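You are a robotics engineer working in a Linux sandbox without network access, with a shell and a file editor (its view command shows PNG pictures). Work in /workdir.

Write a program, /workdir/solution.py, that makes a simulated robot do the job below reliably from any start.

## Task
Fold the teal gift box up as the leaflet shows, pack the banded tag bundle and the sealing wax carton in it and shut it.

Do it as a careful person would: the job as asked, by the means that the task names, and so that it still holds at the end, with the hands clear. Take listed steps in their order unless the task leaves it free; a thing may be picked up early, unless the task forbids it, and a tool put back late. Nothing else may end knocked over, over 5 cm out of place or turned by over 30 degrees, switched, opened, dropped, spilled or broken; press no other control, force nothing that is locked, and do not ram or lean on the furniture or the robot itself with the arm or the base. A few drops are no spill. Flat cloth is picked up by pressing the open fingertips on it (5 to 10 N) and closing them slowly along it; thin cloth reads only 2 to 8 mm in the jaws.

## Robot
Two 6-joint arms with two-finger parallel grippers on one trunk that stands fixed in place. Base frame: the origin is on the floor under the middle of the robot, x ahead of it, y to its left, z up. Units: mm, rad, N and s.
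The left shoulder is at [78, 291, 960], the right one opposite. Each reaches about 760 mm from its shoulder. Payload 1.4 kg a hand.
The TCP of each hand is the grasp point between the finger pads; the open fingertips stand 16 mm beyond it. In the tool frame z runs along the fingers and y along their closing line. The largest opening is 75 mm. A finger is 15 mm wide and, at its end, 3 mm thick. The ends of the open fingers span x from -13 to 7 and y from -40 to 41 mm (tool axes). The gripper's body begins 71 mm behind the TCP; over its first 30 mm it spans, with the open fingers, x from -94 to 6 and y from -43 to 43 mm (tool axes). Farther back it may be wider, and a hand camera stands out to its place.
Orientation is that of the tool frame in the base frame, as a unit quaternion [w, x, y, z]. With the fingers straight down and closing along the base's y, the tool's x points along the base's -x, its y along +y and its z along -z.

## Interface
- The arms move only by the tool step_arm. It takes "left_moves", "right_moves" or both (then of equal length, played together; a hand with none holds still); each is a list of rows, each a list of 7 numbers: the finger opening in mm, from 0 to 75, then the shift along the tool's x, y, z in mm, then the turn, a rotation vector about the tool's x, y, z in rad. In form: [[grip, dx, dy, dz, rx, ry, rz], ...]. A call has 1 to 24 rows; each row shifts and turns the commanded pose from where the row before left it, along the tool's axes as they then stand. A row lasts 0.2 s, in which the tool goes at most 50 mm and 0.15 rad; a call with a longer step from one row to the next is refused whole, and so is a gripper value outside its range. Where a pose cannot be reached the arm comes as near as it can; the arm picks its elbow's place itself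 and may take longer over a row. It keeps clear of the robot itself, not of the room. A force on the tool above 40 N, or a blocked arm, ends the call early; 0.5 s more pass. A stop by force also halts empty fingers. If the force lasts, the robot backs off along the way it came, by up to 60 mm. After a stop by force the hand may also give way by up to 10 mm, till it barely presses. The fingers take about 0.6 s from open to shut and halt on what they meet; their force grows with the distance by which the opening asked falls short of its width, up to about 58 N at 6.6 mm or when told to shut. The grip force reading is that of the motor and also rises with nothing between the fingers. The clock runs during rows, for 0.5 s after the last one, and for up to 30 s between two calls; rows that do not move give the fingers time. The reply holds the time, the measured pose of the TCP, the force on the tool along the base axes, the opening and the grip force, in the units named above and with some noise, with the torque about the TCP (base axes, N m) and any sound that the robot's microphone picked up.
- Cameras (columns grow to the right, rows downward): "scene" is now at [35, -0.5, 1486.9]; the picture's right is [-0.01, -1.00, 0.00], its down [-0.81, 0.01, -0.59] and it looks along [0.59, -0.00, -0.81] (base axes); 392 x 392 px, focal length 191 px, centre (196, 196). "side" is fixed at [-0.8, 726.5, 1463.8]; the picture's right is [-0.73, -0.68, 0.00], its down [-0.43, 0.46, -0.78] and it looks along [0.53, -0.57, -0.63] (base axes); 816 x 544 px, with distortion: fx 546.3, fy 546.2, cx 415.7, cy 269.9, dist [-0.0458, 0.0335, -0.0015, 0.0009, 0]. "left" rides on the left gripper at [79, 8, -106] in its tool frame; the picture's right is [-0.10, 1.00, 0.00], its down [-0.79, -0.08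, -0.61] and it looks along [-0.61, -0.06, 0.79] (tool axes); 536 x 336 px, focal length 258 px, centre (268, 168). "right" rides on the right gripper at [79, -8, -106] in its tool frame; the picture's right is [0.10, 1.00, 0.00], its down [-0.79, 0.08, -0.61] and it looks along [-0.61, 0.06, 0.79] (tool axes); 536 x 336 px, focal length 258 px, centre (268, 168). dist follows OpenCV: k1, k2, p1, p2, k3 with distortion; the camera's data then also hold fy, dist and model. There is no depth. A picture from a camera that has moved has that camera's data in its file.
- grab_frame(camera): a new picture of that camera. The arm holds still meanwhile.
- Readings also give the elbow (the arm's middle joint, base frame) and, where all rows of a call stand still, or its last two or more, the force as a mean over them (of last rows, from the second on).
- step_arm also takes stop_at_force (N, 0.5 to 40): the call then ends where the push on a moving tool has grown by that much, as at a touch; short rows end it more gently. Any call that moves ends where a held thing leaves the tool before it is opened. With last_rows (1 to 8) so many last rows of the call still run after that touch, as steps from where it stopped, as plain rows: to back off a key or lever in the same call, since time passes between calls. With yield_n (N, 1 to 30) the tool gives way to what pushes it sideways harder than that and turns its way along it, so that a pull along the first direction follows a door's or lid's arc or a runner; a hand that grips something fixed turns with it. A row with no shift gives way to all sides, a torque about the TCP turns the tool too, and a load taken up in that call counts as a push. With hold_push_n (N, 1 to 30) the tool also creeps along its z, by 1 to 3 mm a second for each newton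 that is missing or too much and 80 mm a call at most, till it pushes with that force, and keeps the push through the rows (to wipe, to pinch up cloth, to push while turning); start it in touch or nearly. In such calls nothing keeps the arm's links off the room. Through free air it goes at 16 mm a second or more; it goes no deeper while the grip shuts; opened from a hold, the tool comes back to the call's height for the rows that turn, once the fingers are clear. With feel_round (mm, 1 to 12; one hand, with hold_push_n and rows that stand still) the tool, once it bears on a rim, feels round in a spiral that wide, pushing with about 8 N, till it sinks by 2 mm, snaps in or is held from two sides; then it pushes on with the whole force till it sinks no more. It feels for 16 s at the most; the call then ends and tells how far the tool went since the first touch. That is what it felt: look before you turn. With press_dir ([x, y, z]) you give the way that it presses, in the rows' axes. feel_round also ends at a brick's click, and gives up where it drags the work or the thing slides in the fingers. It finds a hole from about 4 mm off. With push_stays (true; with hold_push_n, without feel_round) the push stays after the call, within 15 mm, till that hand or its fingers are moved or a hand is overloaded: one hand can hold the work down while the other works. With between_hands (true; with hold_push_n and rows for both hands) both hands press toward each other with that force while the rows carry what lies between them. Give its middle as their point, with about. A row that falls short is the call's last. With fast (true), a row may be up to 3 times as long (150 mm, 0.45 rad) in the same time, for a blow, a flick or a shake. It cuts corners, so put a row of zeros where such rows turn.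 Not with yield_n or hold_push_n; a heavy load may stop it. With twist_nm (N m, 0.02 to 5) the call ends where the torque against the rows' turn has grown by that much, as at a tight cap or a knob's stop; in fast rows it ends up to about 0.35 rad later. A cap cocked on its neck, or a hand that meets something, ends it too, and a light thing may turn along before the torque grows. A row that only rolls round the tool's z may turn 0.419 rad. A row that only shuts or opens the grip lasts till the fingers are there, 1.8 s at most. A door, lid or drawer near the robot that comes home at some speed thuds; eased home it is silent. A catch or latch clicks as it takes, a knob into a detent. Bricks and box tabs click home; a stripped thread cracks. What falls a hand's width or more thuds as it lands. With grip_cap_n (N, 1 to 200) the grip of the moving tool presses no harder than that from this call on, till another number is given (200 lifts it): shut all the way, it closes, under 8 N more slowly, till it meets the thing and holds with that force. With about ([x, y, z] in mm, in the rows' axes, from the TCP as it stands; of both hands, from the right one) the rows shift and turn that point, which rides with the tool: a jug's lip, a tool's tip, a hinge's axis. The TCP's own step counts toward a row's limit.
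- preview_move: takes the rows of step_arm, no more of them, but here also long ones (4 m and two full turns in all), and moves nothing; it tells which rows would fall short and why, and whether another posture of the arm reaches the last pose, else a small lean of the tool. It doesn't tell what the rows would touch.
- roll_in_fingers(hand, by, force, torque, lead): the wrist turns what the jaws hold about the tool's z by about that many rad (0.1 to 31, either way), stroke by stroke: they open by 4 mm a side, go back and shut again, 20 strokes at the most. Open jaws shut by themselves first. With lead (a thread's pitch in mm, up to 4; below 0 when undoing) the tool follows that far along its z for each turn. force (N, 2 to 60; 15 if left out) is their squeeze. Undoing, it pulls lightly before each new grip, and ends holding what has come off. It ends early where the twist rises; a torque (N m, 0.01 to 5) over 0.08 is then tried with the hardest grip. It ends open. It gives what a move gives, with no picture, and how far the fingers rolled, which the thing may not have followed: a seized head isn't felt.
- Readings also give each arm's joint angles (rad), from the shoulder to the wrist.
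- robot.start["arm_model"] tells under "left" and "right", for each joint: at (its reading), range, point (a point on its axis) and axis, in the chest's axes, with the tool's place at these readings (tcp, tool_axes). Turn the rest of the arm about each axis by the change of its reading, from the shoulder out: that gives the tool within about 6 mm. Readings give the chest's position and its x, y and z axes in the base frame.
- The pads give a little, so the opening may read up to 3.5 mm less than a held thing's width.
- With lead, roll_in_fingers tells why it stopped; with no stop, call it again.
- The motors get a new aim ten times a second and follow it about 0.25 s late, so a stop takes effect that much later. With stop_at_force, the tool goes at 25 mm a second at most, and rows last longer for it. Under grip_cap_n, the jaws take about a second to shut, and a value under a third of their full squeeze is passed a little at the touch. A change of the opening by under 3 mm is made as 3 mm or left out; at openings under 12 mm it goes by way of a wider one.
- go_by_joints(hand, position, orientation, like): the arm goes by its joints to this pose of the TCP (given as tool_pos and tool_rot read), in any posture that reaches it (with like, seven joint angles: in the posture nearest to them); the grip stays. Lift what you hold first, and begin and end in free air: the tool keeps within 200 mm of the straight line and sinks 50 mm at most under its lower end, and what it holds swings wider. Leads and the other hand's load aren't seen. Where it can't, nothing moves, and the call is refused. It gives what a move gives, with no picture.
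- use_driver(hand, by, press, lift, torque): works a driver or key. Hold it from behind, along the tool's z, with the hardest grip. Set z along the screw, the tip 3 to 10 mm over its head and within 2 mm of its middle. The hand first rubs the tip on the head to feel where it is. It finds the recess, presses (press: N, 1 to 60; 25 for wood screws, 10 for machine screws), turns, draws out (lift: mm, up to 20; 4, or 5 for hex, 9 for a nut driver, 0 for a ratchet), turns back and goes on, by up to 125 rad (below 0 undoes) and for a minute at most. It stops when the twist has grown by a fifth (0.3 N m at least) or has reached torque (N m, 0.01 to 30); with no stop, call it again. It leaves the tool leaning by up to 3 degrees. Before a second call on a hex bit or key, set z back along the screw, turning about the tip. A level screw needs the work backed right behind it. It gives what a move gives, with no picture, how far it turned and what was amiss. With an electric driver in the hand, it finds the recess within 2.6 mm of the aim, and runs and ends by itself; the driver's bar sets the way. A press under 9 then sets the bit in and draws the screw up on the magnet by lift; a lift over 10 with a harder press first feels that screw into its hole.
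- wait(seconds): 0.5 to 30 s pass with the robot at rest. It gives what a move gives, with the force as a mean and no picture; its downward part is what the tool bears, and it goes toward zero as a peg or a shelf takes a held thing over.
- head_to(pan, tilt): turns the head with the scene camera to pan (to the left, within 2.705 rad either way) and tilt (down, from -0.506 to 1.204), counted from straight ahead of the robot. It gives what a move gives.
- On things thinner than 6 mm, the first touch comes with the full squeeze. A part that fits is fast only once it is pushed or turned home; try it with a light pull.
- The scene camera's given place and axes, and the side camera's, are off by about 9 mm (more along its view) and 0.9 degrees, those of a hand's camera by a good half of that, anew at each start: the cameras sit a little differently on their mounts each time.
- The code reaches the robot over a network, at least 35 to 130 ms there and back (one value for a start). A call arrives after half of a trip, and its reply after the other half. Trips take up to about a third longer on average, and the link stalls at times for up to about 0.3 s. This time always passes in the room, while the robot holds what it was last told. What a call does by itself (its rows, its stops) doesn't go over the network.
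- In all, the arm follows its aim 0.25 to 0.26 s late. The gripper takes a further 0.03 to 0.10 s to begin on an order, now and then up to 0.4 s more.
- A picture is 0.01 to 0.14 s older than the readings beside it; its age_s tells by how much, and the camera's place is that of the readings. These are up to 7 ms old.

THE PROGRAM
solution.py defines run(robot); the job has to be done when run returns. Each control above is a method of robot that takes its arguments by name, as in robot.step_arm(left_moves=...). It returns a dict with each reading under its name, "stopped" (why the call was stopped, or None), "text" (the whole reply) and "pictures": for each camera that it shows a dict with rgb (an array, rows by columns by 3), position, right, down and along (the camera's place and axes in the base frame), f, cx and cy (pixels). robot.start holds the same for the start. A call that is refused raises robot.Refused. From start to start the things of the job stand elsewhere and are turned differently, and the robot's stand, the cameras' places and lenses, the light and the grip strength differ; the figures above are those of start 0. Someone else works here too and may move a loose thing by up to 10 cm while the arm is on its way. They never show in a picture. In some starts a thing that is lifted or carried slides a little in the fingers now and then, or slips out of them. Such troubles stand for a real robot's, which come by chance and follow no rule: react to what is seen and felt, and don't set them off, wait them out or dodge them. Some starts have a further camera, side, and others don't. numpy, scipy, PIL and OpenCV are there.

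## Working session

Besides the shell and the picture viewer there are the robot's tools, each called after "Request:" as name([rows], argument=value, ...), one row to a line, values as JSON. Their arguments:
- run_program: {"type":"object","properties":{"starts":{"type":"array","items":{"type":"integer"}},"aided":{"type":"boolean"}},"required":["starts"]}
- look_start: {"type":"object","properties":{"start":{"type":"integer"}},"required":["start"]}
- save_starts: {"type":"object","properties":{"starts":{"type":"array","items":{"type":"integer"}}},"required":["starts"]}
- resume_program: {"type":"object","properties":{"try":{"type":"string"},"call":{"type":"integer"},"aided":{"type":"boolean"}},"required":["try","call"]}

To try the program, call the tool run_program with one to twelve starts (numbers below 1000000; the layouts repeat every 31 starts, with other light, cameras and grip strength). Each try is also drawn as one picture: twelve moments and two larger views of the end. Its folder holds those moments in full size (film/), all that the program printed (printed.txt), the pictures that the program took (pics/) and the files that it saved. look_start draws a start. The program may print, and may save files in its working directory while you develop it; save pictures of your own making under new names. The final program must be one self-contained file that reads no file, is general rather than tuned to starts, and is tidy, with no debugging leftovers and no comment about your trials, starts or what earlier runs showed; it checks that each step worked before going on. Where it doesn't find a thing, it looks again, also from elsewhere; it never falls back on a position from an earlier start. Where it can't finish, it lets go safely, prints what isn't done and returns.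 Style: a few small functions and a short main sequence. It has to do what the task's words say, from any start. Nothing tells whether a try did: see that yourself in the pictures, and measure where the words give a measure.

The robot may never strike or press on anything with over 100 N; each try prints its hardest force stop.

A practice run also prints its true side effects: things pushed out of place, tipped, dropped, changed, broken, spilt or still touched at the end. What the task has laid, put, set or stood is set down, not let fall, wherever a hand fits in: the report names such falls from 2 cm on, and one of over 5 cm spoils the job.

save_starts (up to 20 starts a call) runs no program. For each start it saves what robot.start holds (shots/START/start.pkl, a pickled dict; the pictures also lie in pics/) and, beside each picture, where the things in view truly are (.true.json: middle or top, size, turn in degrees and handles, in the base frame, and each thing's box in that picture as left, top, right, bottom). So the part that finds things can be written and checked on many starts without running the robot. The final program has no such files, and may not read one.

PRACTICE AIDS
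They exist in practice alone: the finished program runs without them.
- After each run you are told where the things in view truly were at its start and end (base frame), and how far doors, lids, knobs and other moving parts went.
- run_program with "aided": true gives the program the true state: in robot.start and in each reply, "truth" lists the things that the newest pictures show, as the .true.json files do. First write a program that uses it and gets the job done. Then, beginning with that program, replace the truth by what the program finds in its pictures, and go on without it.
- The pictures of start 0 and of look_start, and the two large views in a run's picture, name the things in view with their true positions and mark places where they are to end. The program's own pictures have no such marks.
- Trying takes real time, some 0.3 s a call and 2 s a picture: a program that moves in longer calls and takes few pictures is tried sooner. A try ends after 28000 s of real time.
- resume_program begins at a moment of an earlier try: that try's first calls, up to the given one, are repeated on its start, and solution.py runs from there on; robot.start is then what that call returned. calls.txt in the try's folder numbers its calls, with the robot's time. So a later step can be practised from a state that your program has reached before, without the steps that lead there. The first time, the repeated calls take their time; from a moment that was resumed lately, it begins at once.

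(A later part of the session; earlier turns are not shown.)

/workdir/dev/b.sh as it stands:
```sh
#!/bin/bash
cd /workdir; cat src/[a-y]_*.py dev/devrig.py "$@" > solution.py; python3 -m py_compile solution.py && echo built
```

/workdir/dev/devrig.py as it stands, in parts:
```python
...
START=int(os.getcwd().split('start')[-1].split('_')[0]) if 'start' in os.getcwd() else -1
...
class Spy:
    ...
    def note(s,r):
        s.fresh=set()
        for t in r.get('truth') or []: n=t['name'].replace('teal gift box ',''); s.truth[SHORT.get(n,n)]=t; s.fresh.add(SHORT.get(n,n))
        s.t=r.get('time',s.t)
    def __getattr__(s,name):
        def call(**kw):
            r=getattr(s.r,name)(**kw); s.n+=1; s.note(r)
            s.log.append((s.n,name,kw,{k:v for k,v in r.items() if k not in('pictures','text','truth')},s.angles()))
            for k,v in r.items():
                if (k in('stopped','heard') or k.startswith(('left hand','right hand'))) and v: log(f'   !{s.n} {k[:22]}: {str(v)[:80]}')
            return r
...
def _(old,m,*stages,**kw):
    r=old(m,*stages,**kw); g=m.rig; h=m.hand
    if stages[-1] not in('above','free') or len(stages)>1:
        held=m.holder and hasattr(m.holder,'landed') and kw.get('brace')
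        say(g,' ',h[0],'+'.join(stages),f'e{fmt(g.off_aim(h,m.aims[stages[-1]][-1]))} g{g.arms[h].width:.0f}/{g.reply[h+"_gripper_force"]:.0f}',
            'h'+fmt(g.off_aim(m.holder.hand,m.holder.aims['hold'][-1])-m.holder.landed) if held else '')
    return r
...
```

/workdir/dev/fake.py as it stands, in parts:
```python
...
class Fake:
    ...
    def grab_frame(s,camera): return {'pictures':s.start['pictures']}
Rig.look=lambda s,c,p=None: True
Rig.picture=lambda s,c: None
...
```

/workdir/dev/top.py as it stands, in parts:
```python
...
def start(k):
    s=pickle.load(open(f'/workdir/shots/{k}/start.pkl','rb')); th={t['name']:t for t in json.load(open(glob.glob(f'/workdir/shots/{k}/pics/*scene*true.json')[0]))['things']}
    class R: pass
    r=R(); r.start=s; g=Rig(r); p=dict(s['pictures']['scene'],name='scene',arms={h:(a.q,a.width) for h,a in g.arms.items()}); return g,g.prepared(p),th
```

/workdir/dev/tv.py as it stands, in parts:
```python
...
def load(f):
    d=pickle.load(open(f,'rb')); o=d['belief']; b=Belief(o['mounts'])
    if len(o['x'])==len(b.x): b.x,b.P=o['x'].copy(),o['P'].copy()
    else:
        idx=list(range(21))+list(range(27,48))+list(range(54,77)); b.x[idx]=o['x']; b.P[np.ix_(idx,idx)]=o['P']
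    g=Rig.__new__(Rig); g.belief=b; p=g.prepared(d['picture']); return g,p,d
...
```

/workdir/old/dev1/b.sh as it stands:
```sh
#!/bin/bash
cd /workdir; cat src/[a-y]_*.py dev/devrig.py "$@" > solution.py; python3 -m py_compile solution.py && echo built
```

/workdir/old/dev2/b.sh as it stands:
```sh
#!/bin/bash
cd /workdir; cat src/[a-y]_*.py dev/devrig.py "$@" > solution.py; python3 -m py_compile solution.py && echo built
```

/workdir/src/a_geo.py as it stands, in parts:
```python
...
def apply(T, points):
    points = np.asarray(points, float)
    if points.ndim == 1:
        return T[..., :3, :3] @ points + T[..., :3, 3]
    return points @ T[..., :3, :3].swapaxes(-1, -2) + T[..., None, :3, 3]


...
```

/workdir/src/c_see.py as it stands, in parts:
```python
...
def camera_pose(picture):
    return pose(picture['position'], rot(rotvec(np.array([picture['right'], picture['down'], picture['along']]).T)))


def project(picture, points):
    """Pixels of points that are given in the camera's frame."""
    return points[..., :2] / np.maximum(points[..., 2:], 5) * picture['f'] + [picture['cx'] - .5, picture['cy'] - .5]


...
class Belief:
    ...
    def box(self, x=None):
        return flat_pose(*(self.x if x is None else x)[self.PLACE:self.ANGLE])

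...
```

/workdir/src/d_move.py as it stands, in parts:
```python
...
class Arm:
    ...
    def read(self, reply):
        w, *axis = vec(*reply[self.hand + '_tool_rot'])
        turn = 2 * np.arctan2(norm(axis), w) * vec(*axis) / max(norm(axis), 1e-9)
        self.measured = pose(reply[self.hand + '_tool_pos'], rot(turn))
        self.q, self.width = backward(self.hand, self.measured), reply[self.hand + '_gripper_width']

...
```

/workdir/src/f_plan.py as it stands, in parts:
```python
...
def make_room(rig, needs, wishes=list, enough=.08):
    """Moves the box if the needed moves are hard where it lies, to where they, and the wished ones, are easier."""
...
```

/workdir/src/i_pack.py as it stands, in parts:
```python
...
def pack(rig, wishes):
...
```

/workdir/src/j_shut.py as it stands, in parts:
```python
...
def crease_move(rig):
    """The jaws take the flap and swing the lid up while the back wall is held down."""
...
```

View /workdir/v/out.png

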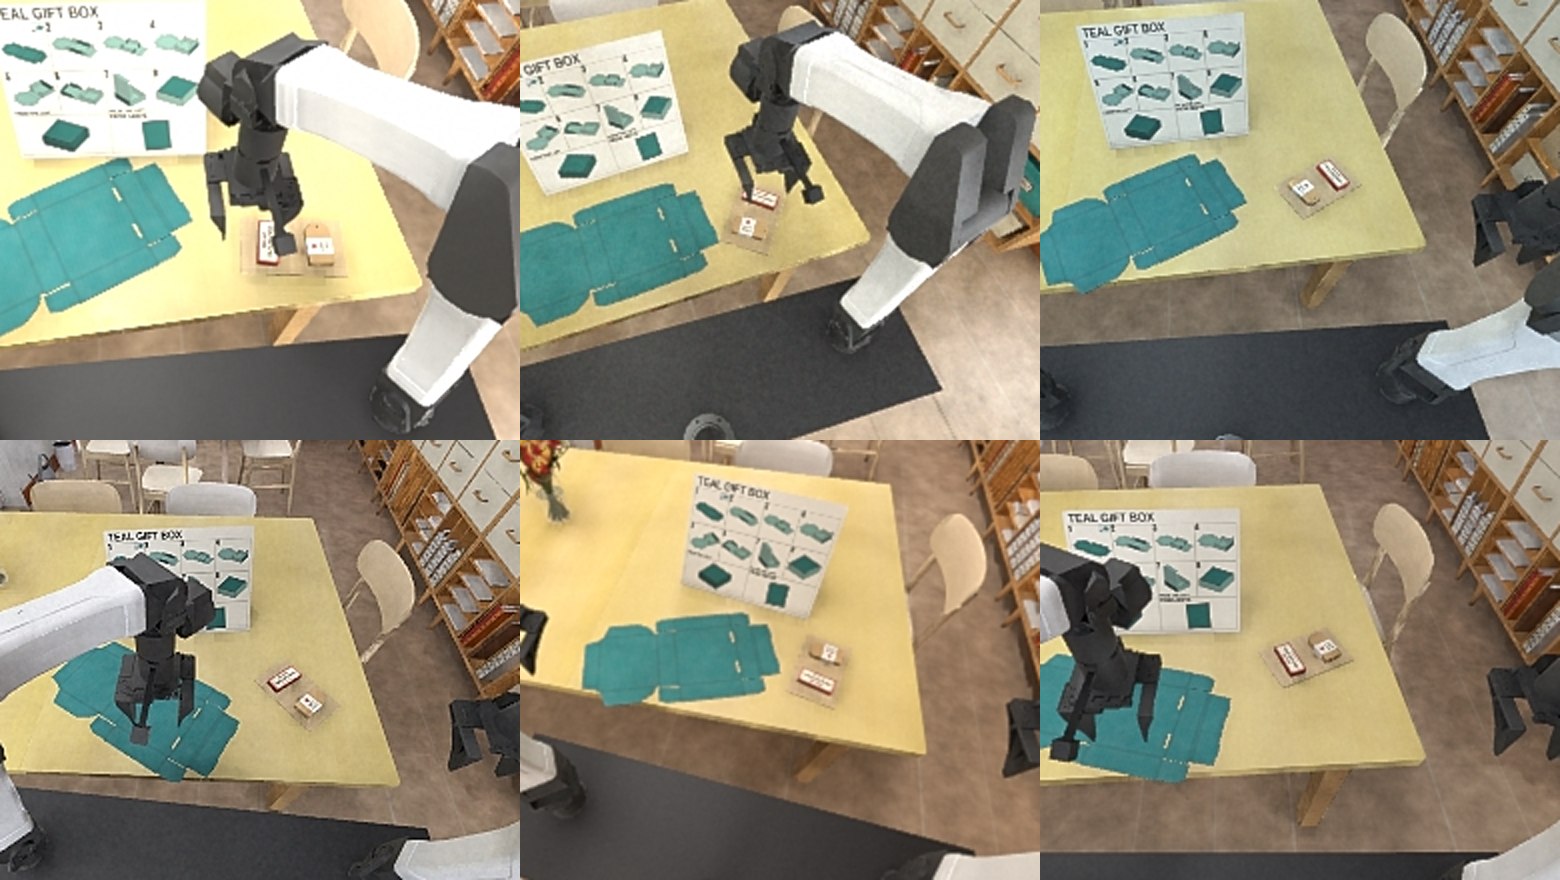

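```bash
cd /workdir; python3 - <<'E'
s=open('dev/devrig.py').read()
s=s.replace("""    if stages[-1] not in('above','free') or len(stages)>1:
""","""    if SNAP and stages[-1] not in('above','free','grip','land'): snap(g,h[0]+'_'+stages[-1])
    if stages[-1] not in('above','free') or len(stages)>1:
""")
s=s.replace("FITS=[]\n","""FITS=[]; SNAP=True; LIMIT=900
def snap(g,name):
    cam='side' if 'side' in g.robot.start['pictures'] else 'scene'
    p=g.robot.grab_frame(camera=cam)['pictures'][cam]
    if 'rgb' not in p or 'position' not in p: return
    c=apply(inv(camera_pose(p)),apply(g.belief.box(),(0,20,30))); x,y=project(p,c); k=p['f']/c[2]; s=420/(460*k)
    cv2.imwrite(f'd{g.robot.n:03d}_{name}.jpg',cv2.warpAffine(p['rgb'][...,::-1],np.array([[s,0,210-s*x],[0,s,170-s*y]]),(420,320),flags=cv2.INTER_CUBIC))
""")
s=s.replace("""            r=getattr(s.r,name)(**kw); s.n+=1; s.note(r)
""","""            if s.t>LIMIT: raise TimeoutError
            r=getattr(s.r,name)(**kw); s.n+=1; s.note(r)
""")
open('dev/devrig.py','w').write(s)
s=open('dev/fake.py').read()
s=s.replace("Rig.look=lambda","SNAP=False; LIMIT=5000\nRig.look=lambda")
open('dev/fake.py','w').write(s)
E
cat > dev/p1.py <<'E'
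LIMIT=520
def plan():
    if START in (14,5): return [survey,lambda g: pack(g,list)]
    if START in (3,7): return [survey,fold_lid,crease_lid]
    return [survey,fold_sides,fold_front,fold_lid,pack_box,shut_box]
E
bash dev/b.sh dev/p1.py; (python3 dev/fake.py 14 & python3 dev/fake.py 3; wait); grep -E "SHIFT|UNREACH|GAP|TROUBLE|DRAWN|>" /tmp/fake_start14/log.txt /tmp/fake_start3/log.txt -h | grep -v view_move; python3 - <<'E'
import pickle,os
T=pickle.load(open('/workdir/v/tables.pkl','rb'))
for k in range(31):
    s=pickle.load(open(f'/workdir/shots/{k}/start.pkl','rb')); th=T[k][2]
    print(k,[round(x) for x in T[k][1]],'edge',round(T[k][0]['edge'][0]),'side' in s['pictures'],[[round(x) for x in (*th[n]['centre'][:2],th[n]['yaw'])] for n in ('sealing wax carton','banded tag bundle')])
E
```

```text
built
real 3 sim 105
real 6 sim 175
  > press_move l sp1 ro40 le5 to-35 s0.13 c0.00 pair0.00
22 36s SHIFT [498 112 6] -> [438 72 6] 
  > plan_transfer r fl0 sk0 ti-12 pi-40 s0.02 c0.07 pair0.00
  > put_move r sl1 tu0 ti-12 pi-40 s0.12 c0.00 pair0.00
  > plan_transfer r fl0 sk0 ti0 pi-40 s-0.89 c0.02 pair0.00
  > put_move r sl0 tu0 ti0 pi-40 s0.11 c0.00 pair0.00
  > draw_nearer r le50 ro-90 s0.05 c0.03 pair0.05
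DRAWN
  > plan_transfer r fl0 sk-28 ti-12 pi-40 s-0.10 c0.12 pair0.00
  > put_move r sl0 tu0 ti-12 pi-40 s0.11 c0.00 pair0.00
  > draw_nearer r le35 ro90 s0.07 c0.02 pair0.07
DRAWN
  > plan_transfer r fl0 sk0 ti-12 pi-40 s0.03 c0.07 pair0.00
  > put_move r sl0 tu0 ti-12 pi-40 s0.11 c0.00 pair0.00
  > fold_move l al0 pi0 fl0 le0 s0.13 c0.00 pair0.13
  > fold_move l al0 pi0 fl0 le0 s0.14 c0.00 pair0.14
  > fold_move l al-15 pi0 fl0 le0 s0.13 c0.01 pair0.13
  > press_move l sp0 ro-80 le5 to-35 s0.13 c0.00 pair0.00
35 69s SHIFT [401 239 25] -> [431 359 25] 
  > fold_move l al0 pi0 fl0 le8 s0.11 c0.02 pair0.11
  > fold_move l al0 pi0 fl0 le8 s0.12 c0.02 pair0.12
  > fold_move l al0 pi0 fl0 le0 s0.14 c0.00 pair0.14
  > fold_move l al0 pi0 fl0 le0 s0.13 c0.00 pair0.13
  > fold_move l al0 pi0 fl0 le0 s0.14 c0.00 pair0.14
  > fold_move l al0 pi0 fl0 le0 s0.14 c0.00 pair0.14
  > crease_move l pi-20 fl0 s0.10 c0.04 pair-0.70
  > press_move r sp1 ro-40 le5 to35 s-0.90 c0.00 pair0.00
   UNREACHABLE right -0.13 [1.15 1.41 0.24 1.42 1.52 0.68]
   UNREACHABLE right -0.13 [1.15 1.42 0.24 1.42 1.52 0.68]
   UNREACHABLE right -0.13 [1.15 1.51 0.24 1.32 1.52 0.68]
   UNREACHABLE right -0.11 [1.16 1.38 0.28 1.40 1.52 0.68]
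0 [514, 206, -12] edge 366 True [[644, -157, 21], [687, -248, 28]]
1 [469, 156, -18] edge 294 True [[494, -167, 132], [564, -96, 139]]
2 [405, 108, 20] edge 261 True [[453, -291, 171], [461, -191, 178]]
3 [401, 239, 25] edge 234 True [[495, -210, 139], [555, -130, 146]]
4 [391, 225, 9] edge 264 True [[533, -95, 130], [605, -25, 137]]
5 [473, 230, 36] edge 249 True [[449, -194, -137], [375, -126, -130]]
6 [328, 229, -9] edge 201 True [[348, -197, 142], [405, -114, 149]]
7 [467, 165, 30] edge 252 True [[581, -135, -5], [579, -235, 2]]
8 [466, 173, 24] edge 246 True [[390, -192, -11], [377, -291, -4]]
9 [405, 114, 23] edge 204 True [[341, -193, -11], [328, -292, -4]]
10 [361, 55, -22] edge 198 True [[537, -206, -18], [513, -303, -11]]
11 [500, 232, 0] edge 309 True [[464, -164, 158], [496, -69, 165]]
12 [441, 180, 9] edge 264 True [[348, -142, 95], [447, -126, 102]]
13 [400, 137, 10] edge 273 True [[531, -121, -1], [536, -221, 6]]
14 [498, 112, 6] edge 345 True [[653, -127, 73], [751, -150, 80]]
15 [468, 163, -5] edge 309 True [[547, -234, -145], [485, -157, -138]]
16 [516, 263, 17] edge 273 True [[542, 3, 10], [566, -94, 17]]
17 [434, 144, -17] edge 288 True [[543, -184, 113], [632, -139, 120]]
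18 [464, 134, -9] edge 273 True [[536, -255, -170], [511, -158, -163]]
19 [486, 168, 39] edge 303 True [[668, -235, -129], [586, -178, -122]]
20 [363, 293, 32] edge 204 True [[512, -157, 156], [547, -63, 163]]
21 [526, 118, 3] edge 312 True [[498, -297, 100], [595, -272, 107]]
22 [422, 75, -7] edge 255 True [[588, -185, -64], [502, -235, -57]]
23 [549, 102, 20] edge 402 True [[585, -214, 7], [604, -312, 14]]
24 [383, 142, 36] edge 237 True [[424, -294, 143], [478, -210, 150]]
25 [545, 130, 24] edge 339 True [[606, -329, -154], [557, -242, -147]]
26 [534, 167, 22] edge 351 True [[506, -149, 76], [604, -166, 83]]
27 [532, 119, 34] edge 351 True [[554, -168, 93], [654, -155, 100]]
28 [402, 126, -26] edge 234 True [[551, -217, -50], [479, -286, -43]]
29 [439, 69, 7] edge 249 True [[463, -281, -128], [380, -225, -121]]
30 [402, 182, 14] edge 210 True [[536, -98, -44], [471, -174, -37]]
```

```bash
cd /workdir; cat > dev/p1.py <<'E'
LIMIT=520
def plan():
    if START in (14,5): return [survey,lambda g: pack(g,list)]
    if START in (3,7): return [survey,fold_lid,lambda g: make_room(g,[crease_move(g)],enough=.02),crease_lid]
    return [survey,fold_sides,fold_front,fold_lid,pack_box,shut_box]
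E
bash dev/b.sh dev/p1.py
```

```text
built
```

Request:
run_program(starts=[12,0,2,23,14,5,3,7], aided=true)

```text
start 12: the program ran to its end; ended at 521 s after 271 calls; force stops 0; side effects: none; picture: runs/049_start12/film.png
truly, at the start (base frame, mm): teal gift box middle [427.0, 179.0, 751.0], turned 8.0 degrees; banded tag bundle middle [447.0, -126.0, 764.0], turned 102.0 degrees; teal gift box inside top [426.0, 181.0, 753.0], turned 8.0 degrees; sealing wax carton middle [348.0, -142.0, 764.0], turned 95.0 degrees; teal gift box left side middle [308.0, 161.0, 751.0], turned to 0.0 degrees (shut 90.0, open 0.0); teal gift box left front ear middle [325.0, 50.0, 751.0], turned to -0.0 degrees (shut 90.0, open 0.0); teal gift box left back ear middle [292.0, 272.0, 751.0], turned to 0.0 degrees (shut 90.0, open 0.0); teal gift box front wall middle [443.0, 68.0, 751.0], turned to -0.0 degrees (shut 90.0, open 0.0); teal gift box back wall middle [410.0, 290.0, 751.0], turned to 0.0 degrees (shut 90.0, open 0.0); teal gift box wall top middle [447.0, 39.0, 751.0], turned to -0.0 degrees (shut 90.0, open 0.0); teal gift box inner wall middle [452.0, 11.0, 751.0], turned to 0.0 degrees (shut 90.0, open 0.0); teal gift box left lid wing middle [286.0, 383.0, 751.0], turned to 0.0 degrees (shut 90.0, open 0.0); teal gift box right side middle [545.0, 196.0, 751.0], turned to 0.0 degrees (shut 90.0, open 0.0); teal gift box lid middle [395.0, 396.0, 751.0], turned to 0.0 degrees (shut 90.0, open 0.0); teal gift box right front ear middle [561.0, 85.0, 751.0], turned to -0.0 degrees (shut 90.0, open 0.0); teal gift box right back ear middle [529.0, 307.0, 751.0], turned to 0.0 degrees (shut 90.0, open 0.0)
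truly, at the end (base frame, mm): teal gift box middle [409.0, 197.0, 752.0], turned -12.0 degrees; banded tag bundle middle [447.0, -126.0, 764.0], turned 102.0 degrees; teal gift box inside top [409.0, 199.0, 753.0], turned -12.0 degrees; sealing wax carton middle [348.0, -142.0, 764.0], turned 95.0 degrees; teal gift box inner wall middle [383.0, 80.0, 820.0], turned to 49.0 degrees (shut 90.0, open 0.0); teal gift box wall top middle [383.0, 78.0, 793.0], turned to -0.7 degrees (shut 90.0, open 0.0); teal gift box right back ear middle [502.0, 264.0, 786.0], turned to 86.3 degrees (shut 90.0, open 0.0); teal gift box right side middle [510.0, 175.0, 775.0], turned to 68.8 degrees (shut 90.0, open 0.0); teal gift box front wall middle [387.0, 97.0, 771.0], turned to 49.7 degrees (shut 90.0, open 0.0); teal gift box left front ear middle [312.0, 123.0, 786.0], turned to 69.7 degrees (shut 90.0, open 0.0); teal gift box back wall middle [432.0, 307.0, 752.0], turned to 0.0 degrees (shut 90.0, open 0.0); teal gift box left side middle [307.0, 220.0, 775.0], turned to 67.6 degrees (shut 90.0, open 0.0); teal gift box left back ear middle [351.0, 297.0, 786.0], turned to 86.4 degrees (shut 90.0, open 0.0); teal gift box right lid wing middle [563.0, 392.0, 752.0], turned to 0.1 degrees (shut 90.0, open 0.0); teal gift box lid middle [455.0, 412.0, 751.0], turned to -0.0 degrees (shut 90.0, open 0.0); leaflet middle [759.0, 169.0, 883.0], turned -90.0 degrees
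truly, parts that move: teal gift box left side turns from 90 (shut) to 0 (open) degrees: 0 at the start, 0 to 137.2 on the way, 67.6 at the end; teal gift box left front ear turns from 90 (shut) to 0 (open) degrees: -0 at the start, -5.4 to 110.7 on the way, 69.7 at the end; teal gift box left back ear turns from 90 (shut) to 0 (open) degrees: 0 at the start, -5.4 to 158.1 on the way, 86.4 at the end; teal gift box front wall turns from 90 (shut) to 0 (open) degrees: -0 at the start, -0.1 to 95.9 on the way, 49.7 at the end; teal gift box back wall turns from 90 (shut) to 0 (open) degrees: 0 at the start, -0.4 to 0.1 on the way, 0 at the end; teal gift box wall top turns from 90 (shut) to 0 (open) degrees: -0 at the start, -0.7 to 11.5 on the way, -0.7 at the end; teal gift box inner wall turns from 90 (shut) to 0 (open) degrees: 0 at the start, -0.1 to 99.7 on the way, 49 at the end; teal gift box left lid wing turns from 90 (shut) to 0 (open) degrees: 0 at the start, 0 to 0 on the way, 0 at the end
rm(**{h + '_moves': r[i:i + 24] for h, r in rows.items()}, **options))
              ~~~~~~~~~~~~~~~~~~~^^^^^^^^^^^^^^^^^^^^^^^^^^^^^^^^^^^^^^^^^^^^^^^^^^^^^^^^^^^^^^^^^^^
  File "solution.py", line 1936, in call
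    if s.t>LIMIT: raise TimeoutError
                  ^^^^^^^^^^^^^^^^^^
TimeoutError

real 2173 sim 521

start 0: the program ran to its end; ended at 520 s after 279 calls; force stops 0; side effects: none; picture: runs/049_start0/film.png
truly, at the start (base frame, mm): teal gift box middle [488.0, 198.0, 751.0], turned -12.0 degrees; banded tag bundle middle [687.0, -248.0, 764.0], turned 28.0 degrees; teal gift box inside top [488.0, 200.0, 753.0], turned -12.0 degrees; sealing wax carton middle [644.0, -157.0, 764.0], turned 21.0 degrees; teal gift box left front ear middle [347.0, 113.0, 751.0], turned to -0.0 degrees (shut 90.0, open 0.0); teal gift box left side middle [371.0, 223.0, 751.0], turned to -0.0 degrees (shut 90.0, open 0.0); teal gift box front wall middle [464.0, 88.0, 751.0], turned to -0.0 degrees (shut 90.0, open 0.0); teal gift box wall top middle [458.0, 60.0, 751.0], turned to -0.0 degrees (shut 90.0, open 0.0); teal gift box inner wall middle [452.0, 32.0, 751.0], turned to 0.0 degrees (shut 90.0, open 0.0); teal gift box left back ear middle [394.0, 332.0, 751.0], turned to 0.0 degrees (shut 90.0, open 0.0); teal gift box back wall middle [511.0, 308.0, 751.0], turned to 0.0 degrees (shut 90.0, open 0.0); teal gift box right front ear middle [581.0, 63.0, 751.0], turned to -0.0 degrees (shut 90.0, open 0.0); teal gift box right side middle [605.0, 173.0, 751.0], turned to 0.0 degrees (shut 90.0, open 0.0); teal gift box left lid wing middle [428.0, 439.0, 751.0], turned to 0.0 degrees (shut 90.0, open 0.0); teal gift box lid middle [534.0, 412.0, 751.0], turned to 0.0 degrees (shut 90.0, open 0.0); teal gift box right back ear middle [628.0, 282.0, 751.0], turned to 0.0 degrees (shut 90.0, open 0.0)
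truly, at the end (base frame, mm): teal gift box middle [453.0, 179.0, 752.0], turned 4.0 degrees; teal gift box inside top [453.0, 180.0, 753.0], turned 4.0 degrees; sealing wax carton middle [644.0, -157.0, 764.0], turned 21.0 degrees; teal gift box inner wall middle [466.0, 21.0, 775.0], turned to 43.5 degrees (shut 90.0, open 0.0); teal gift box left back ear middle [370.0, 257.0, 786.0], turned to 87.4 degrees (shut 90.0, open 0.0); teal gift box wall top middle [464.0, 38.0, 753.0], turned to 13.3 degrees (shut 90.0, open 0.0); teal gift box front wall middle [462.0, 67.0, 752.0], turned to 0.9 degrees (shut 90.0, open 0.0); teal gift box back wall middle [445.0, 291.0, 752.0], turned to 0.0 degrees (shut 90.0, open 0.0); teal gift box left side middle [350.0, 171.0, 775.0], turned to 67.5 degrees (shut 90.0, open 0.0); teal gift box right side middle [551.0, 186.0, 777.0], turned to 80.7 degrees (shut 90.0, open 0.0); teal gift box left front ear middle [361.0, 59.0, 776.0], turned to 5.4 degrees (shut 90.0, open 0.0); teal gift box right front ear middle [560.0, 74.0, 777.0], turned to -1.2 degrees (shut 90.0, open 0.0); teal gift box right back ear middle [542.0, 298.0, 777.0], turned to 0.9 degrees (shut 90.0, open 0.0); teal gift box lid middle [437.0, 397.0, 752.0], turned to -0.0 degrees (shut 90.0, open 0.0); teal gift box left lid wing middle [327.0, 392.0, 752.0], turned to 0.1 degrees (shut 90.0, open 0.0); teal gift box right lid wing middle [545.0, 409.0, 752.0], turned to 0.1 degrees (shut 90.0, open 0.0)
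truly, parts that move: teal gift box left front ear turns from 90 (shut) to 0 (open) degrees: -0 at the start, -0 to 17.4 on the way, 5.4 at the end; teal gift box left side turns from 90 (shut) to 0 (open) degrees: -0 at the start, -0 to 133.9 on the way, 67.5 at the end; teal gift box front wall turns from 90 (shut) to 0 (open) degrees: -0 at the start, -2.9 to 2 on the way, 0.9 at the end; teal gift box wall top turns from 90 (shut) to 0 (open) degrees: -0 at the start, -0 to 29.8 on the way, 13.3 at the end; teal gift box inner wall turns from 90 (shut) to 0 (open) degrees: 0 at the start, -0.1 to 81.8 on the way, 43.5 at the end; teal gift box left back ear turns from 90 (shut) to 0 (open) degrees: 0 at the start, 0 to 159.4 on the way, 87.4 at the end; teal gift box back wall turns from 90 (shut) to 0 (open) degrees: 0 at the start, -0.2 to 0.7 on the way, 0 at the end; teal gift box right front ear turns from 90 (shut) to 0 (open) degrees: -0 at the start, -10.5 to 0.5 on the way, -1.2 at the end
py", line 821, in picture
    picture = dict(self.robot.grab_frame(camera=camera)['pictures'][camera], name=camera)
                   ~~~~~~~~~~~~~~~~~~~~~^^^^^^^^^^^^^^^
  File "solution.py", line 1936, in call
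    if s.t>LIMIT: raise TimeoutError
                  ^^^^^^^^^^^^^^^^^^
TimeoutError

real 2194 sim 520

start 2: the program ran to its end; ended at 522 s after 255 calls; force stops 1, the hardest at 40 N; side effects: gift box is still touched; picture: runs/049_start2/film.png
truly, at the start (base frame, mm): teal gift box middle [399.0, 111.0, 751.0], turned 20.0 degrees; banded tag bundle middle [461.0, -191.0, 764.0], turned 178.0 degrees; teal gift box inside top [398.0, 113.0, 753.0], turned 20.0 degrees; sealing wax carton middle [453.0, -291.0, 764.0], turned 171.0 degrees; teal gift box left side middle [286.0, 70.0, 751.0], turned to 0.0 degrees (shut 90.0, open 0.0); teal gift box left back ear middle [248.0, 176.0, 751.0], turned to 0.0 degrees (shut 90.0, open 0.0); teal gift box back wall middle [360.0, 217.0, 751.0], turned to -0.0 degrees (shut 90.0, open 0.0); teal gift box left front ear middle [325.0, -35.0, 751.0], turned to -0.0 degrees (shut 90.0, open 0.0); teal gift box front wall middle [437.0, 6.0, 751.0], turned to -0.0 degrees (shut 90.0, open 0.0); teal gift box wall top middle [447.0, -21.0, 751.0], turned to -0.0 degrees (shut 90.0, open 0.0); teal gift box left lid wing middle [220.0, 283.0, 751.0], turned to 0.0 degrees (shut 90.0, open 0.0); teal gift box right side middle [511.0, 152.0, 751.0], turned to 0.0 degrees (shut 90.0, open 0.0); teal gift box lid middle [324.0, 317.0, 751.0], turned to 0.0 degrees (shut 90.0, open 0.0); teal gift box right back ear middle [473.0, 257.0, 751.0], turned to 0.0 degrees (shut 90.0, open 0.0); teal gift box inner wall middle [457.0, -48.0, 751.0], turned to 0.0 degrees (shut 90.0, open 0.0); teal gift box right front ear middle [549.0, 46.0, 751.0], turned to -0.0 degrees (shut 90.0, open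 0.0)
truly, at the end (base frame, mm): teal gift box middle [401.0, 86.0, 751.0], turned -19.0 degrees; banded tag bundle middle [463.0, -192.0, 764.0], turned 178.0 degrees; teal gift box inside top [402.0, 88.0, 753.0], turned -19.0 degrees; sealing wax carton middle [453.0, -291.0, 764.0], turned 171.0 degrees; teal gift box back wall middle [437.0, 193.0, 752.0], turned to 0.0 degrees (shut 90.0, open 0.0); teal gift box inner wall middle [350.0, -64.0, 773.0], turned to 51.4 degrees (shut 90.0, open 0.0); teal gift box left side middle [308.0, 118.0, 777.0], turned to 80.6 degrees (shut 90.0, open 0.0); teal gift box wall top middle [356.0, -47.0, 752.0], turned to 1.8 degrees (shut 90.0, open 0.0); teal gift box left back ear middle [348.0, 222.0, 777.0], turned to 7.9 degrees (shut 90.0, open 0.0); teal gift box front wall middle [365.0, -20.0, 752.0], turned to 0.8 degrees (shut 90.0, open 0.0); teal gift box right side middle [494.0, 55.0, 777.0], turned to 81.5 degrees (shut 90.0, open 0.0); teal gift box right front ear middle [458.0, -52.0, 777.0], turned to -0.0 degrees (shut 90.0, open 0.0); teal gift box right back ear middle [529.0, 161.0, 777.0], turned to 2.0 degrees (shut 90.0, open 0.0); teal gift box left front ear middle [275.0, 11.0, 777.0], turned to 6.2 degrees (shut 90.0, open 0.0); teal gift box lid middle [472.0, 294.0, 752.0], turned to -0.1 degrees (shut 90.0, open 0.0); teal gift box left lid wing middle [370.0, 332.0, 752.0], turned to 0.1 degrees (shut 90.0, open 0.0)
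truly, parts that move: teal gift box left side turns from 90 (shut) to 0 (open) degrees: 0 at the start, 0 to 139.7 on the way, 80.6 at the end; teal gift box left back ear turns from 90 (shut) to 0 (open) degrees: 0 at the start, -10.7 to 8.1 on the way, 7.9 at the end; teal gift box back wall turns from 90 (shut) to 0 (open) degrees: -0 at the start, -0.1 to 0.7 on the way, 0 at the end; teal gift box left front ear turns from 90 (shut) to 0 (open) degrees: -0 at the start, -10.7 to 20.3 on the way, 6.2 at the end; teal gift box front wall turns from 90 (shut) to 0 (open) degrees: -0 at the start, -2.9 to 2.2 on the way, 0.8 at the end; teal gift box wall top turns from 90 (shut) to 0 (open) degrees: -0 at the start, -2.7 to 10.1 on the way, 1.8 at the end; teal gift box left lid wing turns from 90 (shut) to 0 (open) degrees: 0 at the start, 0 to 0.1 on the way, 0.1 at the end; teal gift box right side turns from 90 (shut) to 0 (open) degrees: 0 at the start, 0 to 141.1 on the way, 81.5 at the end
rm(**{h + '_moves': r[i:i + 24] for h, r in rows.items()}, **options))
              ~~~~~~~~~~~~~~~~~~~^^^^^^^^^^^^^^^^^^^^^^^^^^^^^^^^^^^^^^^^^^^^^^^^^^^^^^^^^^^^^^^^^^^
  File "solution.py", line 1936, in call
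    if s.t>LIMIT: raise TimeoutError
                  ^^^^^^^^^^^^^^^^^^
TimeoutError

real 2170 sim 522

start 23: the program ran to its end; ended at 521 s after 272 calls; force stops 1, the hardest at 40 N; side effects: none; picture: runs/049_start23/film.png
truly, at the start (base frame, mm): teal gift box middle [534.0, 102.0, 751.0], turned 20.0 degrees; banded tag bundle middle [604.0, -312.0, 764.0], turned 14.0 degrees; teal gift box inside top [534.0, 104.0, 753.0], turned 20.0 degrees; sealing wax carton middle [585.0, -214.0, 764.0], turned 7.0 degrees; teal gift box lid flap middle [424.0, 405.0, 751.0], turned to 0.0 degrees (shut 90.0, open 0.0); teal gift box left lid wing middle [355.0, 274.0, 751.0], turned to 0.0 degrees (shut 90.0, open 0.0); teal gift box lid middle [459.0, 308.0, 751.0], turned to 0.0 degrees (shut 90.0, open 0.0); teal gift box left back ear middle [384.0, 167.0, 751.0], turned to 0.0 degrees (shut 90.0, open 0.0); teal gift box right lid wing middle [561.0, 349.0, 751.0], turned to 0.0 degrees (shut 90.0, open 0.0); teal gift box back wall middle [496.0, 208.0, 751.0], turned to -0.0 degrees (shut 90.0, open 0.0); teal gift box right back ear middle [608.0, 248.0, 751.0], turned to 0.0 degrees (shut 90.0, open 0.0)
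truly, at the end (base frame, mm): teal gift box middle [499.0, 81.0, 752.0], turned -2.0 degrees; banded tag bundle middle [604.0, -312.0, 764.0], turned 14.0 degrees; teal gift box inside top [499.0, 82.0, 753.0], turned -2.0 degrees; sealing wax carton middle [585.0, -214.0, 764.0], turned 7.0 degrees; teal gift box left side middle [400.0, 85.0, 777.0], turned to 78.8 degrees (shut 90.0, open 0.0); teal gift box left back ear middle [405.0, 196.0, 777.0], turned to 1.3 degrees (shut 90.0, open 0.0); teal gift box left front ear middle [396.0, -28.0, 777.0], turned to 0.4 degrees (shut 90.0, open 0.0); teal gift box back wall middle [503.0, 193.0, 751.0], turned to -0.0 degrees (shut 90.0, open 0.0); teal gift box front wall middle [494.0, -31.0, 752.0], turned to 0.3 degrees (shut 90.0, open 0.0); teal gift box wall top middle [493.0, -60.0, 752.0], turned to 1.9 degrees (shut 90.0, open 0.0); teal gift box right back ear middle [573.0, 162.0, 782.0], turned to 88.5 degrees (shut 90.0, open 0.0); teal gift box inner wall middle [493.0, -78.0, 772.0], turned to 51.6 degrees (shut 90.0, open 0.0); teal gift box right side middle [598.0, 77.0, 777.0], turned to 79.1 degrees (shut 90.0, open 0.0); teal gift box right front ear middle [571.0, -24.0, 781.0], turned to 50.6 degrees (shut 90.0, open 0.0); teal gift box left lid wing middle [398.0, 307.0, 752.0], turned to 0.0 degrees (shut 90.0, open 0.0); teal gift box lid middle [507.0, 300.0, 751.0], turned to 0.0 degrees (shut 90.0, open 0.0)
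truly, parts that move: teal gift box lid flap turns from 90 (shut) to 0 (open) degrees: 0 at the start, 0 to 0 on the way, 0 at the end; teal gift box left lid wing turns from 90 (shut) to 0 (open) degrees: 0 at the start, 0 to 0 on the way, 0 at the end; teal gift box lid turns from 90 (shut) to 0 (open) degrees: 0 at the start, -0.5 to 0.2 on the way, 0 at the end; teal gift box left back ear turns from 90 (shut) to 0 (open) degrees: 0 at the start, -6.3 to 1.4 on the way, 1.3 at the end; teal gift box right lid wing turns from 90 (shut) to 0 (open) degrees: 0 at the start, 0 to 0.3 on the way, 0.3 at the end; teal gift box back wall turns from 90 (shut) to 0 (open) degrees: -0 at the start, -0.3 to 0.5 on the way, -0 at the end; teal gift box right back ear turns from 90 (shut) to 0 (open) degrees: 0 at the start, -11.3 to 160.5 on the way, 88.5 at the end; teal gift box left front ear turns from 90 (shut) to 0 (open) degrees: -0 at the start, -6.4 to 9.4 on the way, 0.4 at the end
            ~~~~^^^^^^^^^^^^^^^^^^^^^^^
  File "solution.py", line 1970, in snap
    p=g.robot.grab_frame(camera=cam)['pictures'][cam]
      ~~~~~~~~~~~~~~~~~~^^^^^^^^^^^^
  File "solution.py", line 1936, in call
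    if s.t>LIMIT: raise TimeoutError
                  ^^^^^^^^^^^^^^^^^^
TimeoutError

real 2075 sim 521

start 14: the program ran to its end; ended at 135 s after 90 calls; force stops 0; side effects: none; picture: runs/049_start14/film.png
truly, at the start (base frame, mm): teal gift box middle [499.0, 108.0, 751.0], turned 5.0 degrees; banded tag bundle middle [751.0, -150.0, 764.0], turned 80.0 degrees; teal gift box inside top [499.0, 109.0, 753.0], turned 5.0 degrees; sealing wax carton middle [653.0, -127.0, 764.0], turned 73.0 degrees; teal gift box left side middle [380.0, 98.0, 751.0], turned to 0.0 degrees (shut 90.0, open 0.0); teal gift box left back ear middle [371.0, 210.0, 751.0], turned to 0.0 degrees (shut 90.0, open 0.0); teal gift box left front ear middle [389.0, -14.0, 751.0], turned to -0.0 degrees (shut 90.0, open 0.0); teal gift box left lid wing middle [373.0, 321.0, 751.0], turned to 0.0 degrees (shut 90.0, open 0.0); teal gift box back wall middle [490.0, 220.0, 751.0], turned to -0.0 degrees (shut 90.0, open 0.0); teal gift box inner wall middle [513.0, -61.0, 751.0], turned to -0.0 degrees (shut 90.0, open 0.0); teal gift box wall top middle [511.0, -33.0, 751.0], turned to -0.0 degrees (shut 90.0, open 0.0); teal gift box front wall middle [508.0, -4.0, 751.0], turned to -0.0 degrees (shut 90.0, open 0.0); teal gift box lid middle [482.0, 326.0, 751.0], turned to 0.0 degrees (shut 90.0, open 0.0); teal gift box right side middle [619.0, 117.0, 751.0], turned to 0.0 degrees (shut 90.0, open 0.0); teal gift box right back ear middle [610.0, 229.0, 751.0], turned to 0.0 degrees (shut 90.0, open 0.0); teal gift box right front ear middle [627.0, 5.0, 751.0], turned to -0.0 degrees (shut 90.0, open 0.0)
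truly, at the end (base frame, mm): teal gift box middle [463.0, 86.0, 751.0], turned 6.0 degrees; banded tag bundle middle [494.0, 104.0, 761.0], turned 104.0 degrees; teal gift box inside top [462.0, 87.0, 753.0], turned 6.0 degrees; sealing wax carton middle [422.0, 85.0, 761.0], turned 96.0 degrees; teal gift box lid flap middle [428.0, 406.0, 751.0], turned to 0.0 degrees (shut 90.0, open 0.0); teal gift box left lid wing middle [330.0, 295.0, 752.0], turned to 0.0 degrees (shut 90.0, open 0.0); teal gift box lid middle [439.0, 304.0, 752.0], turned to -0.0 degrees (shut 90.0, open 0.0); teal gift box left back ear middle [332.0, 184.0, 752.0], turned to 0.0 degrees (shut 90.0, open 0.0); teal gift box right lid wing middle [548.0, 319.0, 752.0], turned to 0.0 degrees (shut 90.0, open 0.0); teal gift box back wall middle [451.0, 197.0, 751.0], turned to 0.0 degrees (shut 90.0, open 0.0)
truly, parts that move: teal gift box left side turns from 90 (shut) to 0 (open) degrees: 0 at the start, 0 to 0 on the way, 0 at the end; teal gift box left back ear turns from 90 (shut) to 0 (open) degrees: 0 at the start, 0 to 0 on the way, 0 at the end; teal gift box left front ear turns from 90 (shut) to 0 (open) degrees: -0 at the start, -0 to -0 on the way, 0 at the end; teal gift box left lid wing turns from 90 (shut) to 0 (open) degrees: 0 at the start, 0 to 0 on the way, 0 at the end; teal gift box back wall turns from 90 (shut) to 0 (open) degrees: -0 at the start, -0 to -0 on the way, 0 at the end; teal gift box inner wall turns from 90 (shut) to 0 (open) degrees: -0 at the start, -0 to -0 on the way, 0 at the end; teal gift box wall top turns from 90 (shut) to 0 (open) degrees: -0 at the start, -0 to -0 on the way, 0 at the end; teal gift box front wall turns from 90 (shut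) to 0 (open) degrees: -0 at the start, -0 to -0 on the way, 0 at the end
real 400 sim 134

start 5: the program ran to its end; ended at 182 s after 115 calls; force stops 0; side effects: none; picture: runs/049_start5/film.png
truly, at the start (base frame, mm): teal gift box middle [475.0, 209.0, 751.0], turned 36.0 degrees; banded tag bundle middle [375.0, -126.0, 764.0], turned -130.0 degrees; teal gift box inside top [474.0, 211.0, 753.0], turned 36.0 degrees; sealing wax carton middle [449.0, -194.0, 764.0], turned -137.0 degrees; teal gift box left back ear middle [313.0, 230.0, 751.0], turned to 0.0 degrees (shut 90.0, open 0.0); teal gift box left side middle [378.0, 140.0, 751.0], turned to 0.0 degrees (shut 90.0, open 0.0); teal gift box back wall middle [409.0, 301.0, 751.0], turned to -0.0 degrees (shut 90.0, open 0.0); teal gift box left lid wing middle [256.0, 326.0, 751.0], turned to 0.0 degrees (shut 90.0, open 0.0); teal gift box lid middle [347.0, 387.0, 751.0], turned to 0.0 degrees (shut 90.0, open 0.0); teal gift box left front ear middle [443.0, 48.0, 751.0], turned to -0.0 degrees (shut 90.0, open 0.0); teal gift box front wall middle [540.0, 118.0, 751.0], turned to -0.0 degrees (shut 90.0, open 0.0); teal gift box right back ear middle [507.0, 370.0, 751.0], turned to 0.0 degrees (shut 90.0, open 0.0); teal gift box wall top middle [557.0, 95.0, 751.0], turned to -0.0 degrees (shut 90.0, open 0.0); teal gift box right side middle [572.0, 279.0, 751.0], turned to 0.0 degrees (shut 90.0, open 0.0); teal gift box inner wall middle [574.0, 72.0, 751.0], turned to -0.0 degrees (shut 90.0, open 0.0); teal gift box right lid wing middle [434.0, 454.0, 751.0], turned to 0.0 degrees (shut 90.0, open 0.0)
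truly, at the end (base frame, mm): teal gift box middle [475.0, 209.0, 751.0], turned 36.0 degrees; banded tag bundle middle [281.0, -36.0, 758.0], turned -134.0 degrees; teal gift box inside top [474.0, 211.0, 753.0], turned 36.0 degrees; sealing wax carton middle [448.0, -193.0, 764.0], turned -137.0 degrees; teal gift box lid flap middle [287.0, 471.0, 751.0], turned to 0.0 degrees (shut 90.0, open 0.0); teal gift box lid middle [347.0, 387.0, 751.0], turned to 0.0 degrees (shut 90.0, open 0.0); teal gift box left lid wing middle [256.0, 326.0, 751.0], turned to 0.0 degrees (shut 90.0, open 0.0); teal gift box right lid wing middle [434.0, 454.0, 751.0], turned to 0.0 degrees (shut 90.0, open 0.0); teal gift box back wall middle [409.0, 301.0, 751.0], turned to -0.0 degrees (shut 90.0, open 0.0); teal gift box left back ear middle [313.0, 230.0, 751.0], turned to 0.0 degrees (shut 90.0, open 0.0); teal gift box right back ear middle [507.0, 370.0, 751.0], turned to 0.0 degrees (shut 90.0, open 0.0); small order board middle [411.0, -159.0, 753.0], turned -133.0 degrees; teal gift box left side middle [378.0, 140.0, 751.0], turned to 0.0 degrees (shut 90.0, open 0.0); teal gift box right side middle [572.0, 279.0, 751.0], turned to 0.0 degrees (shut 90.0, open 0.0)
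truly, parts that move: teal gift box left back ear turns from 90 (shut) to 0 (open) degrees: 0 at the start, 0 to 0 on the way, 0 at the end; teal gift box left side turns from 90 (shut) to 0 (open) degrees: 0 at the start, 0 to 0 on the way, 0 at the end; teal gift box back wall turns from 90 (shut) to 0 (open) degrees: -0 at the start, -0 to -0 on the way, -0 at the end; teal gift box left lid wing turns from 90 (shut) to 0 (open) degrees: 0 at the start, 0 to 0 on the way, 0 at the end; teal gift box lid turns from 90 (shut) to 0 (open) degrees: 0 at the start, 0 to 0 on the way, 0 at the end; teal gift box left front ear turns from 90 (shut) to 0 (open) degrees: -0 at the start, -0 to -0 on the way, -0 at the end; teal gift box front wall turns from 90 (shut) to 0 (open) degrees: -0 at the start, -0 to -0 on the way, -0 at the end; teal gift box right back ear turns from 90 (shut) to 0 (open) degrees: 0 at the start, 0 to 0 on the way, 0 at the end
TROUBLE the sealing wax carton and the banded tag bundle could not be put in
real 530 sim 182

start 3: the program ran to its end; ended at 294 s after 129 calls; force stops 0; side effects: none; picture: runs/049_start3/film.png
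truly, at the start (base frame, mm): teal gift box middle [408.0, 242.0, 751.0], turned 26.0 degrees; banded tag bundle middle [555.0, -130.0, 764.0], turned 146.0 degrees; teal gift box inside top [408.0, 244.0, 753.0], turned 26.0 degrees; sealing wax carton middle [495.0, -210.0, 764.0], turned 139.0 degrees; teal gift box back wall middle [359.0, 343.0, 751.0], turned to 0.0 degrees (shut 90.0, open 0.0); teal gift box left side middle [301.0, 190.0, 751.0], turned to 0.0 degrees (shut 90.0, open 0.0); teal gift box left back ear middle [252.0, 290.0, 751.0], turned to 0.0 degrees (shut 90.0, open 0.0); teal gift box right side middle [516.0, 294.0, 751.0], turned to -0.0 degrees (shut 90.0, open 0.0); teal gift box right back ear middle [467.0, 395.0, 751.0], turned to 0.0 degrees (shut 90.0, open 0.0); teal gift box front wall middle [457.0, 141.0, 751.0], turned to -0.0 degrees (shut 90.0, open 0.0); teal gift box lid middle [313.0, 439.0, 751.0], turned to 0.0 degrees (shut 90.0, open 0.0); teal gift box left front ear middle [350.0, 89.0, 751.0], turned to -0.0 degrees (shut 90.0, open 0.0); teal gift box left lid wing middle [213.0, 395.0, 751.0], turned to 0.0 degrees (shut 90.0, open 0.0); teal gift box wall top middle [470.0, 115.0, 751.0], turned to -0.0 degrees (shut 90.0, open 0.0); teal gift box right lid wing middle [410.0, 490.0, 751.0], turned to 0.0 degrees (shut 90.0, open 0.0); teal gift box inner wall middle [482.0, 90.0, 751.0], turned to 0.0 degrees (shut 90.0, open 0.0)
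truly, at the end (base frame, mm): teal gift box middle [453.0, 179.0, 752.0], turned 32.0 degrees; banded tag bundle middle [555.0, -130.0, 764.0], turned 146.0 degrees; teal gift box inside top [452.0, 181.0, 753.0], turned 32.0 degrees; sealing wax carton middle [495.0, -210.0, 764.0], turned 139.0 degrees; teal gift box lid flap middle [280.0, 451.0, 752.0], turned to 0.1 degrees (shut 90.0, open 0.0); teal gift box right lid wing middle [408.0, 414.0, 771.0], turned to 92.9 degrees (shut 90.0, open 0.0); teal gift box lid middle [335.0, 364.0, 751.0], turned to 0.0 degrees (shut 90.0, open 0.0); teal gift box left lid wing middle [244.0, 310.0, 762.0], turned to 31.4 degrees (shut 90.0, open 0.0); teal gift box back wall middle [393.0, 274.0, 752.0], turned to -0.0 degrees (shut 90.0, open 0.0); teal gift box right back ear middle [494.0, 338.0, 752.0], turned to 0.0 degrees (shut 90.0, open 0.0); teal gift box left back ear middle [292.0, 209.0, 752.0], turned to 0.1 degrees (shut 90.0, open 0.0); small order board middle [525.0, -170.0, 753.0], turned 143.0 degrees
truly, parts that move: teal gift box back wall turns from 90 (shut) to 0 (open) degrees: 0 at the start, -0.1 to 0 on the way, -0 at the end; teal gift box left side turns from 90 (shut) to 0 (open) degrees: 0 at the start, 0 to 0 on the way, 0 at the end; teal gift box left back ear turns from 90 (shut) to 0 (open) degrees: 0 at the start, 0 to 0.1 on the way, 0.1 at the end; teal gift box right side turns from 90 (shut) to 0 (open) degrees: -0 at the start, -0 to -0 on the way, 0 at the end; teal gift box right back ear turns from 90 (shut) to 0 (open) degrees: 0 at the start, 0 to 0 on the way, 0 at the end; teal gift box front wall turns from 90 (shut) to 0 (open) degrees: -0 at the start, -0 to -0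 on the way, 0 at the end; teal gift box lid turns from 90 (shut) to 0 (open) degrees: 0 at the start, 0 to 0.1 on the way, 0 at the end; teal gift box left front ear turns from 90 (shut) to 0 (open) degrees: -0 at the start, -0 to -0 on the way, 0 at the end
TROUBLE the near wing crease does not stay folded
real 1097 sim 294

start 7: the program ran to its end; ended at 242 s after 121 calls; force stops 0; side effects: none; picture: runs/049_start7/film.png
truly, at the start (base frame, mm): teal gift box middle [462.0, 159.0, 751.0], turned 30.0 degrees; banded tag bundle middle [579.0, -235.0, 764.0], turned 2.0 degrees; teal gift box inside top [461.0, 161.0, 753.0], turned 30.0 degrees; sealing wax carton middle [581.0, -135.0, 764.0], turned -5.0 degrees; teal gift box left back ear middle [302.0, 196.0, 751.0], turned to 0.0 degrees (shut 90.0, open 0.0); teal gift box left side middle [358.0, 99.0, 751.0], turned to 0.0 degrees (shut 90.0, open 0.0); teal gift box back wall middle [406.0, 256.0, 751.0], turned to -0.0 degrees (shut 90.0, open 0.0); teal gift box left lid wing middle [256.0, 297.0, 751.0], turned to 0.0 degrees (shut 90.0, open 0.0); teal gift box left front ear middle [414.0, 2.0, 751.0], turned to -0.0 degrees (shut 90.0, open 0.0); teal gift box lid middle [352.0, 349.0, 751.0], turned to 0.0 degrees (shut 90.0, open 0.0); teal gift box front wall middle [518.0, 62.0, 751.0], turned to -0.0 degrees (shut 90.0, open 0.0); teal gift box wall top middle [532.0, 37.0, 751.0], turned to -0.0 degrees (shut 90.0, open 0.0); teal gift box right back ear middle [509.0, 316.0, 751.0], turned to 0.0 degrees (shut 90.0, open 0.0); teal gift box right side middle [565.0, 219.0, 751.0], turned to 0.0 degrees (shut 90.0, open 0.0); teal gift box inner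 wall middle [546.0, 12.0, 751.0], turned to -0.0 degrees (shut 90.0, open 0.0); teal gift box lid flap middle [301.0, 438.0, 751.0], turned to 0.0 degrees (shut 90.0, open 0.0)
truly, at the end (base frame, mm): teal gift box middle [437.0, 192.0, 752.0], turned 34.0 degrees; banded tag bundle middle [579.0, -235.0, 764.0], turned 2.0 degrees; teal gift box inside top [437.0, 193.0, 753.0], turned 34.0 degrees; sealing wax carton middle [581.0, -135.0, 764.0], turned -5.0 degrees; teal gift box lid flap middle [281.0, 427.0, 849.0], turned to 59.4 degrees (shut 90.0, open 0.0); teal gift box lid middle [322.0, 367.0, 790.0], turned to 27.9 degrees (shut 90.0, open 0.0); teal gift box right lid wing middle [404.0, 415.0, 808.0], turned to 72.3 degrees (shut 90.0, open 0.0); teal gift box left lid wing middle [251.0, 312.0, 809.0], turned to 91.3 degrees (shut 90.0, open 0.0); teal gift box back wall middle [375.0, 285.0, 752.0], turned to -0.0 degrees (shut 90.0, open 0.0); teal gift box right back ear middle [475.0, 351.0, 752.0], turned to 0.1 degrees (shut 90.0, open 0.0); teal gift box left back ear middle [276.0, 219.0, 752.0], turned to 0.1 degrees (shut 90.0, open 0.0); teal gift box right side middle [537.0, 258.0, 752.0], turned to 0.1 degrees (shut 90.0, open 0.0); teal gift box left side middle [338.0, 126.0, 752.0], turned to 0.1 degrees (shut 90.0, open 0.0); small order board middle [580.0, -185.0, 753.0], turned -1.0 degrees
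truly, parts that move: teal gift box left back ear turns from 90 (shut) to 0 (open) degrees: 0 at the start, 0 to 0.1 on the way, 0.1 at the end; teal gift box left side turns from 90 (shut) to 0 (open) degrees: 0 at the start, 0 to 0.1 on the way, 0.1 at the end; teal gift box back wall turns from 90 (shut) to 0 (open) degrees: -0 at the start, -0.1 to -0 on the way, -0 at the end; teal gift box left lid wing turns from 90 (shut) to 0 (open) degrees: 0 at the start, 0 to 164.6 on the way, 91.3 at the end; teal gift box left front ear turns from 90 (shut) to 0 (open) degrees: -0 at the start, -0 to -0 on the way, 0 at the end; teal gift box lid turns from 90 (shut) to 0 (open) degrees: 0 at the start, 0 to 59.1 on the way, 27.9 at the end; teal gift box front wall turns from 90 (shut) to 0 (open) degrees: -0 at the start, -0 to -0 on the way, -0 at the end; teal gift box wall top turns from 90 (shut) to 0 (open) degrees: -0 at the start, -0 to -0 on the way, 0 at the end
real 874 sim 242
```

```bash
cd /workdir; ls runs | tail -8
```

```text
049_start0
049_start12
049_start14
049_start2
049_start23
049_start3
049_start5
049_start7
```

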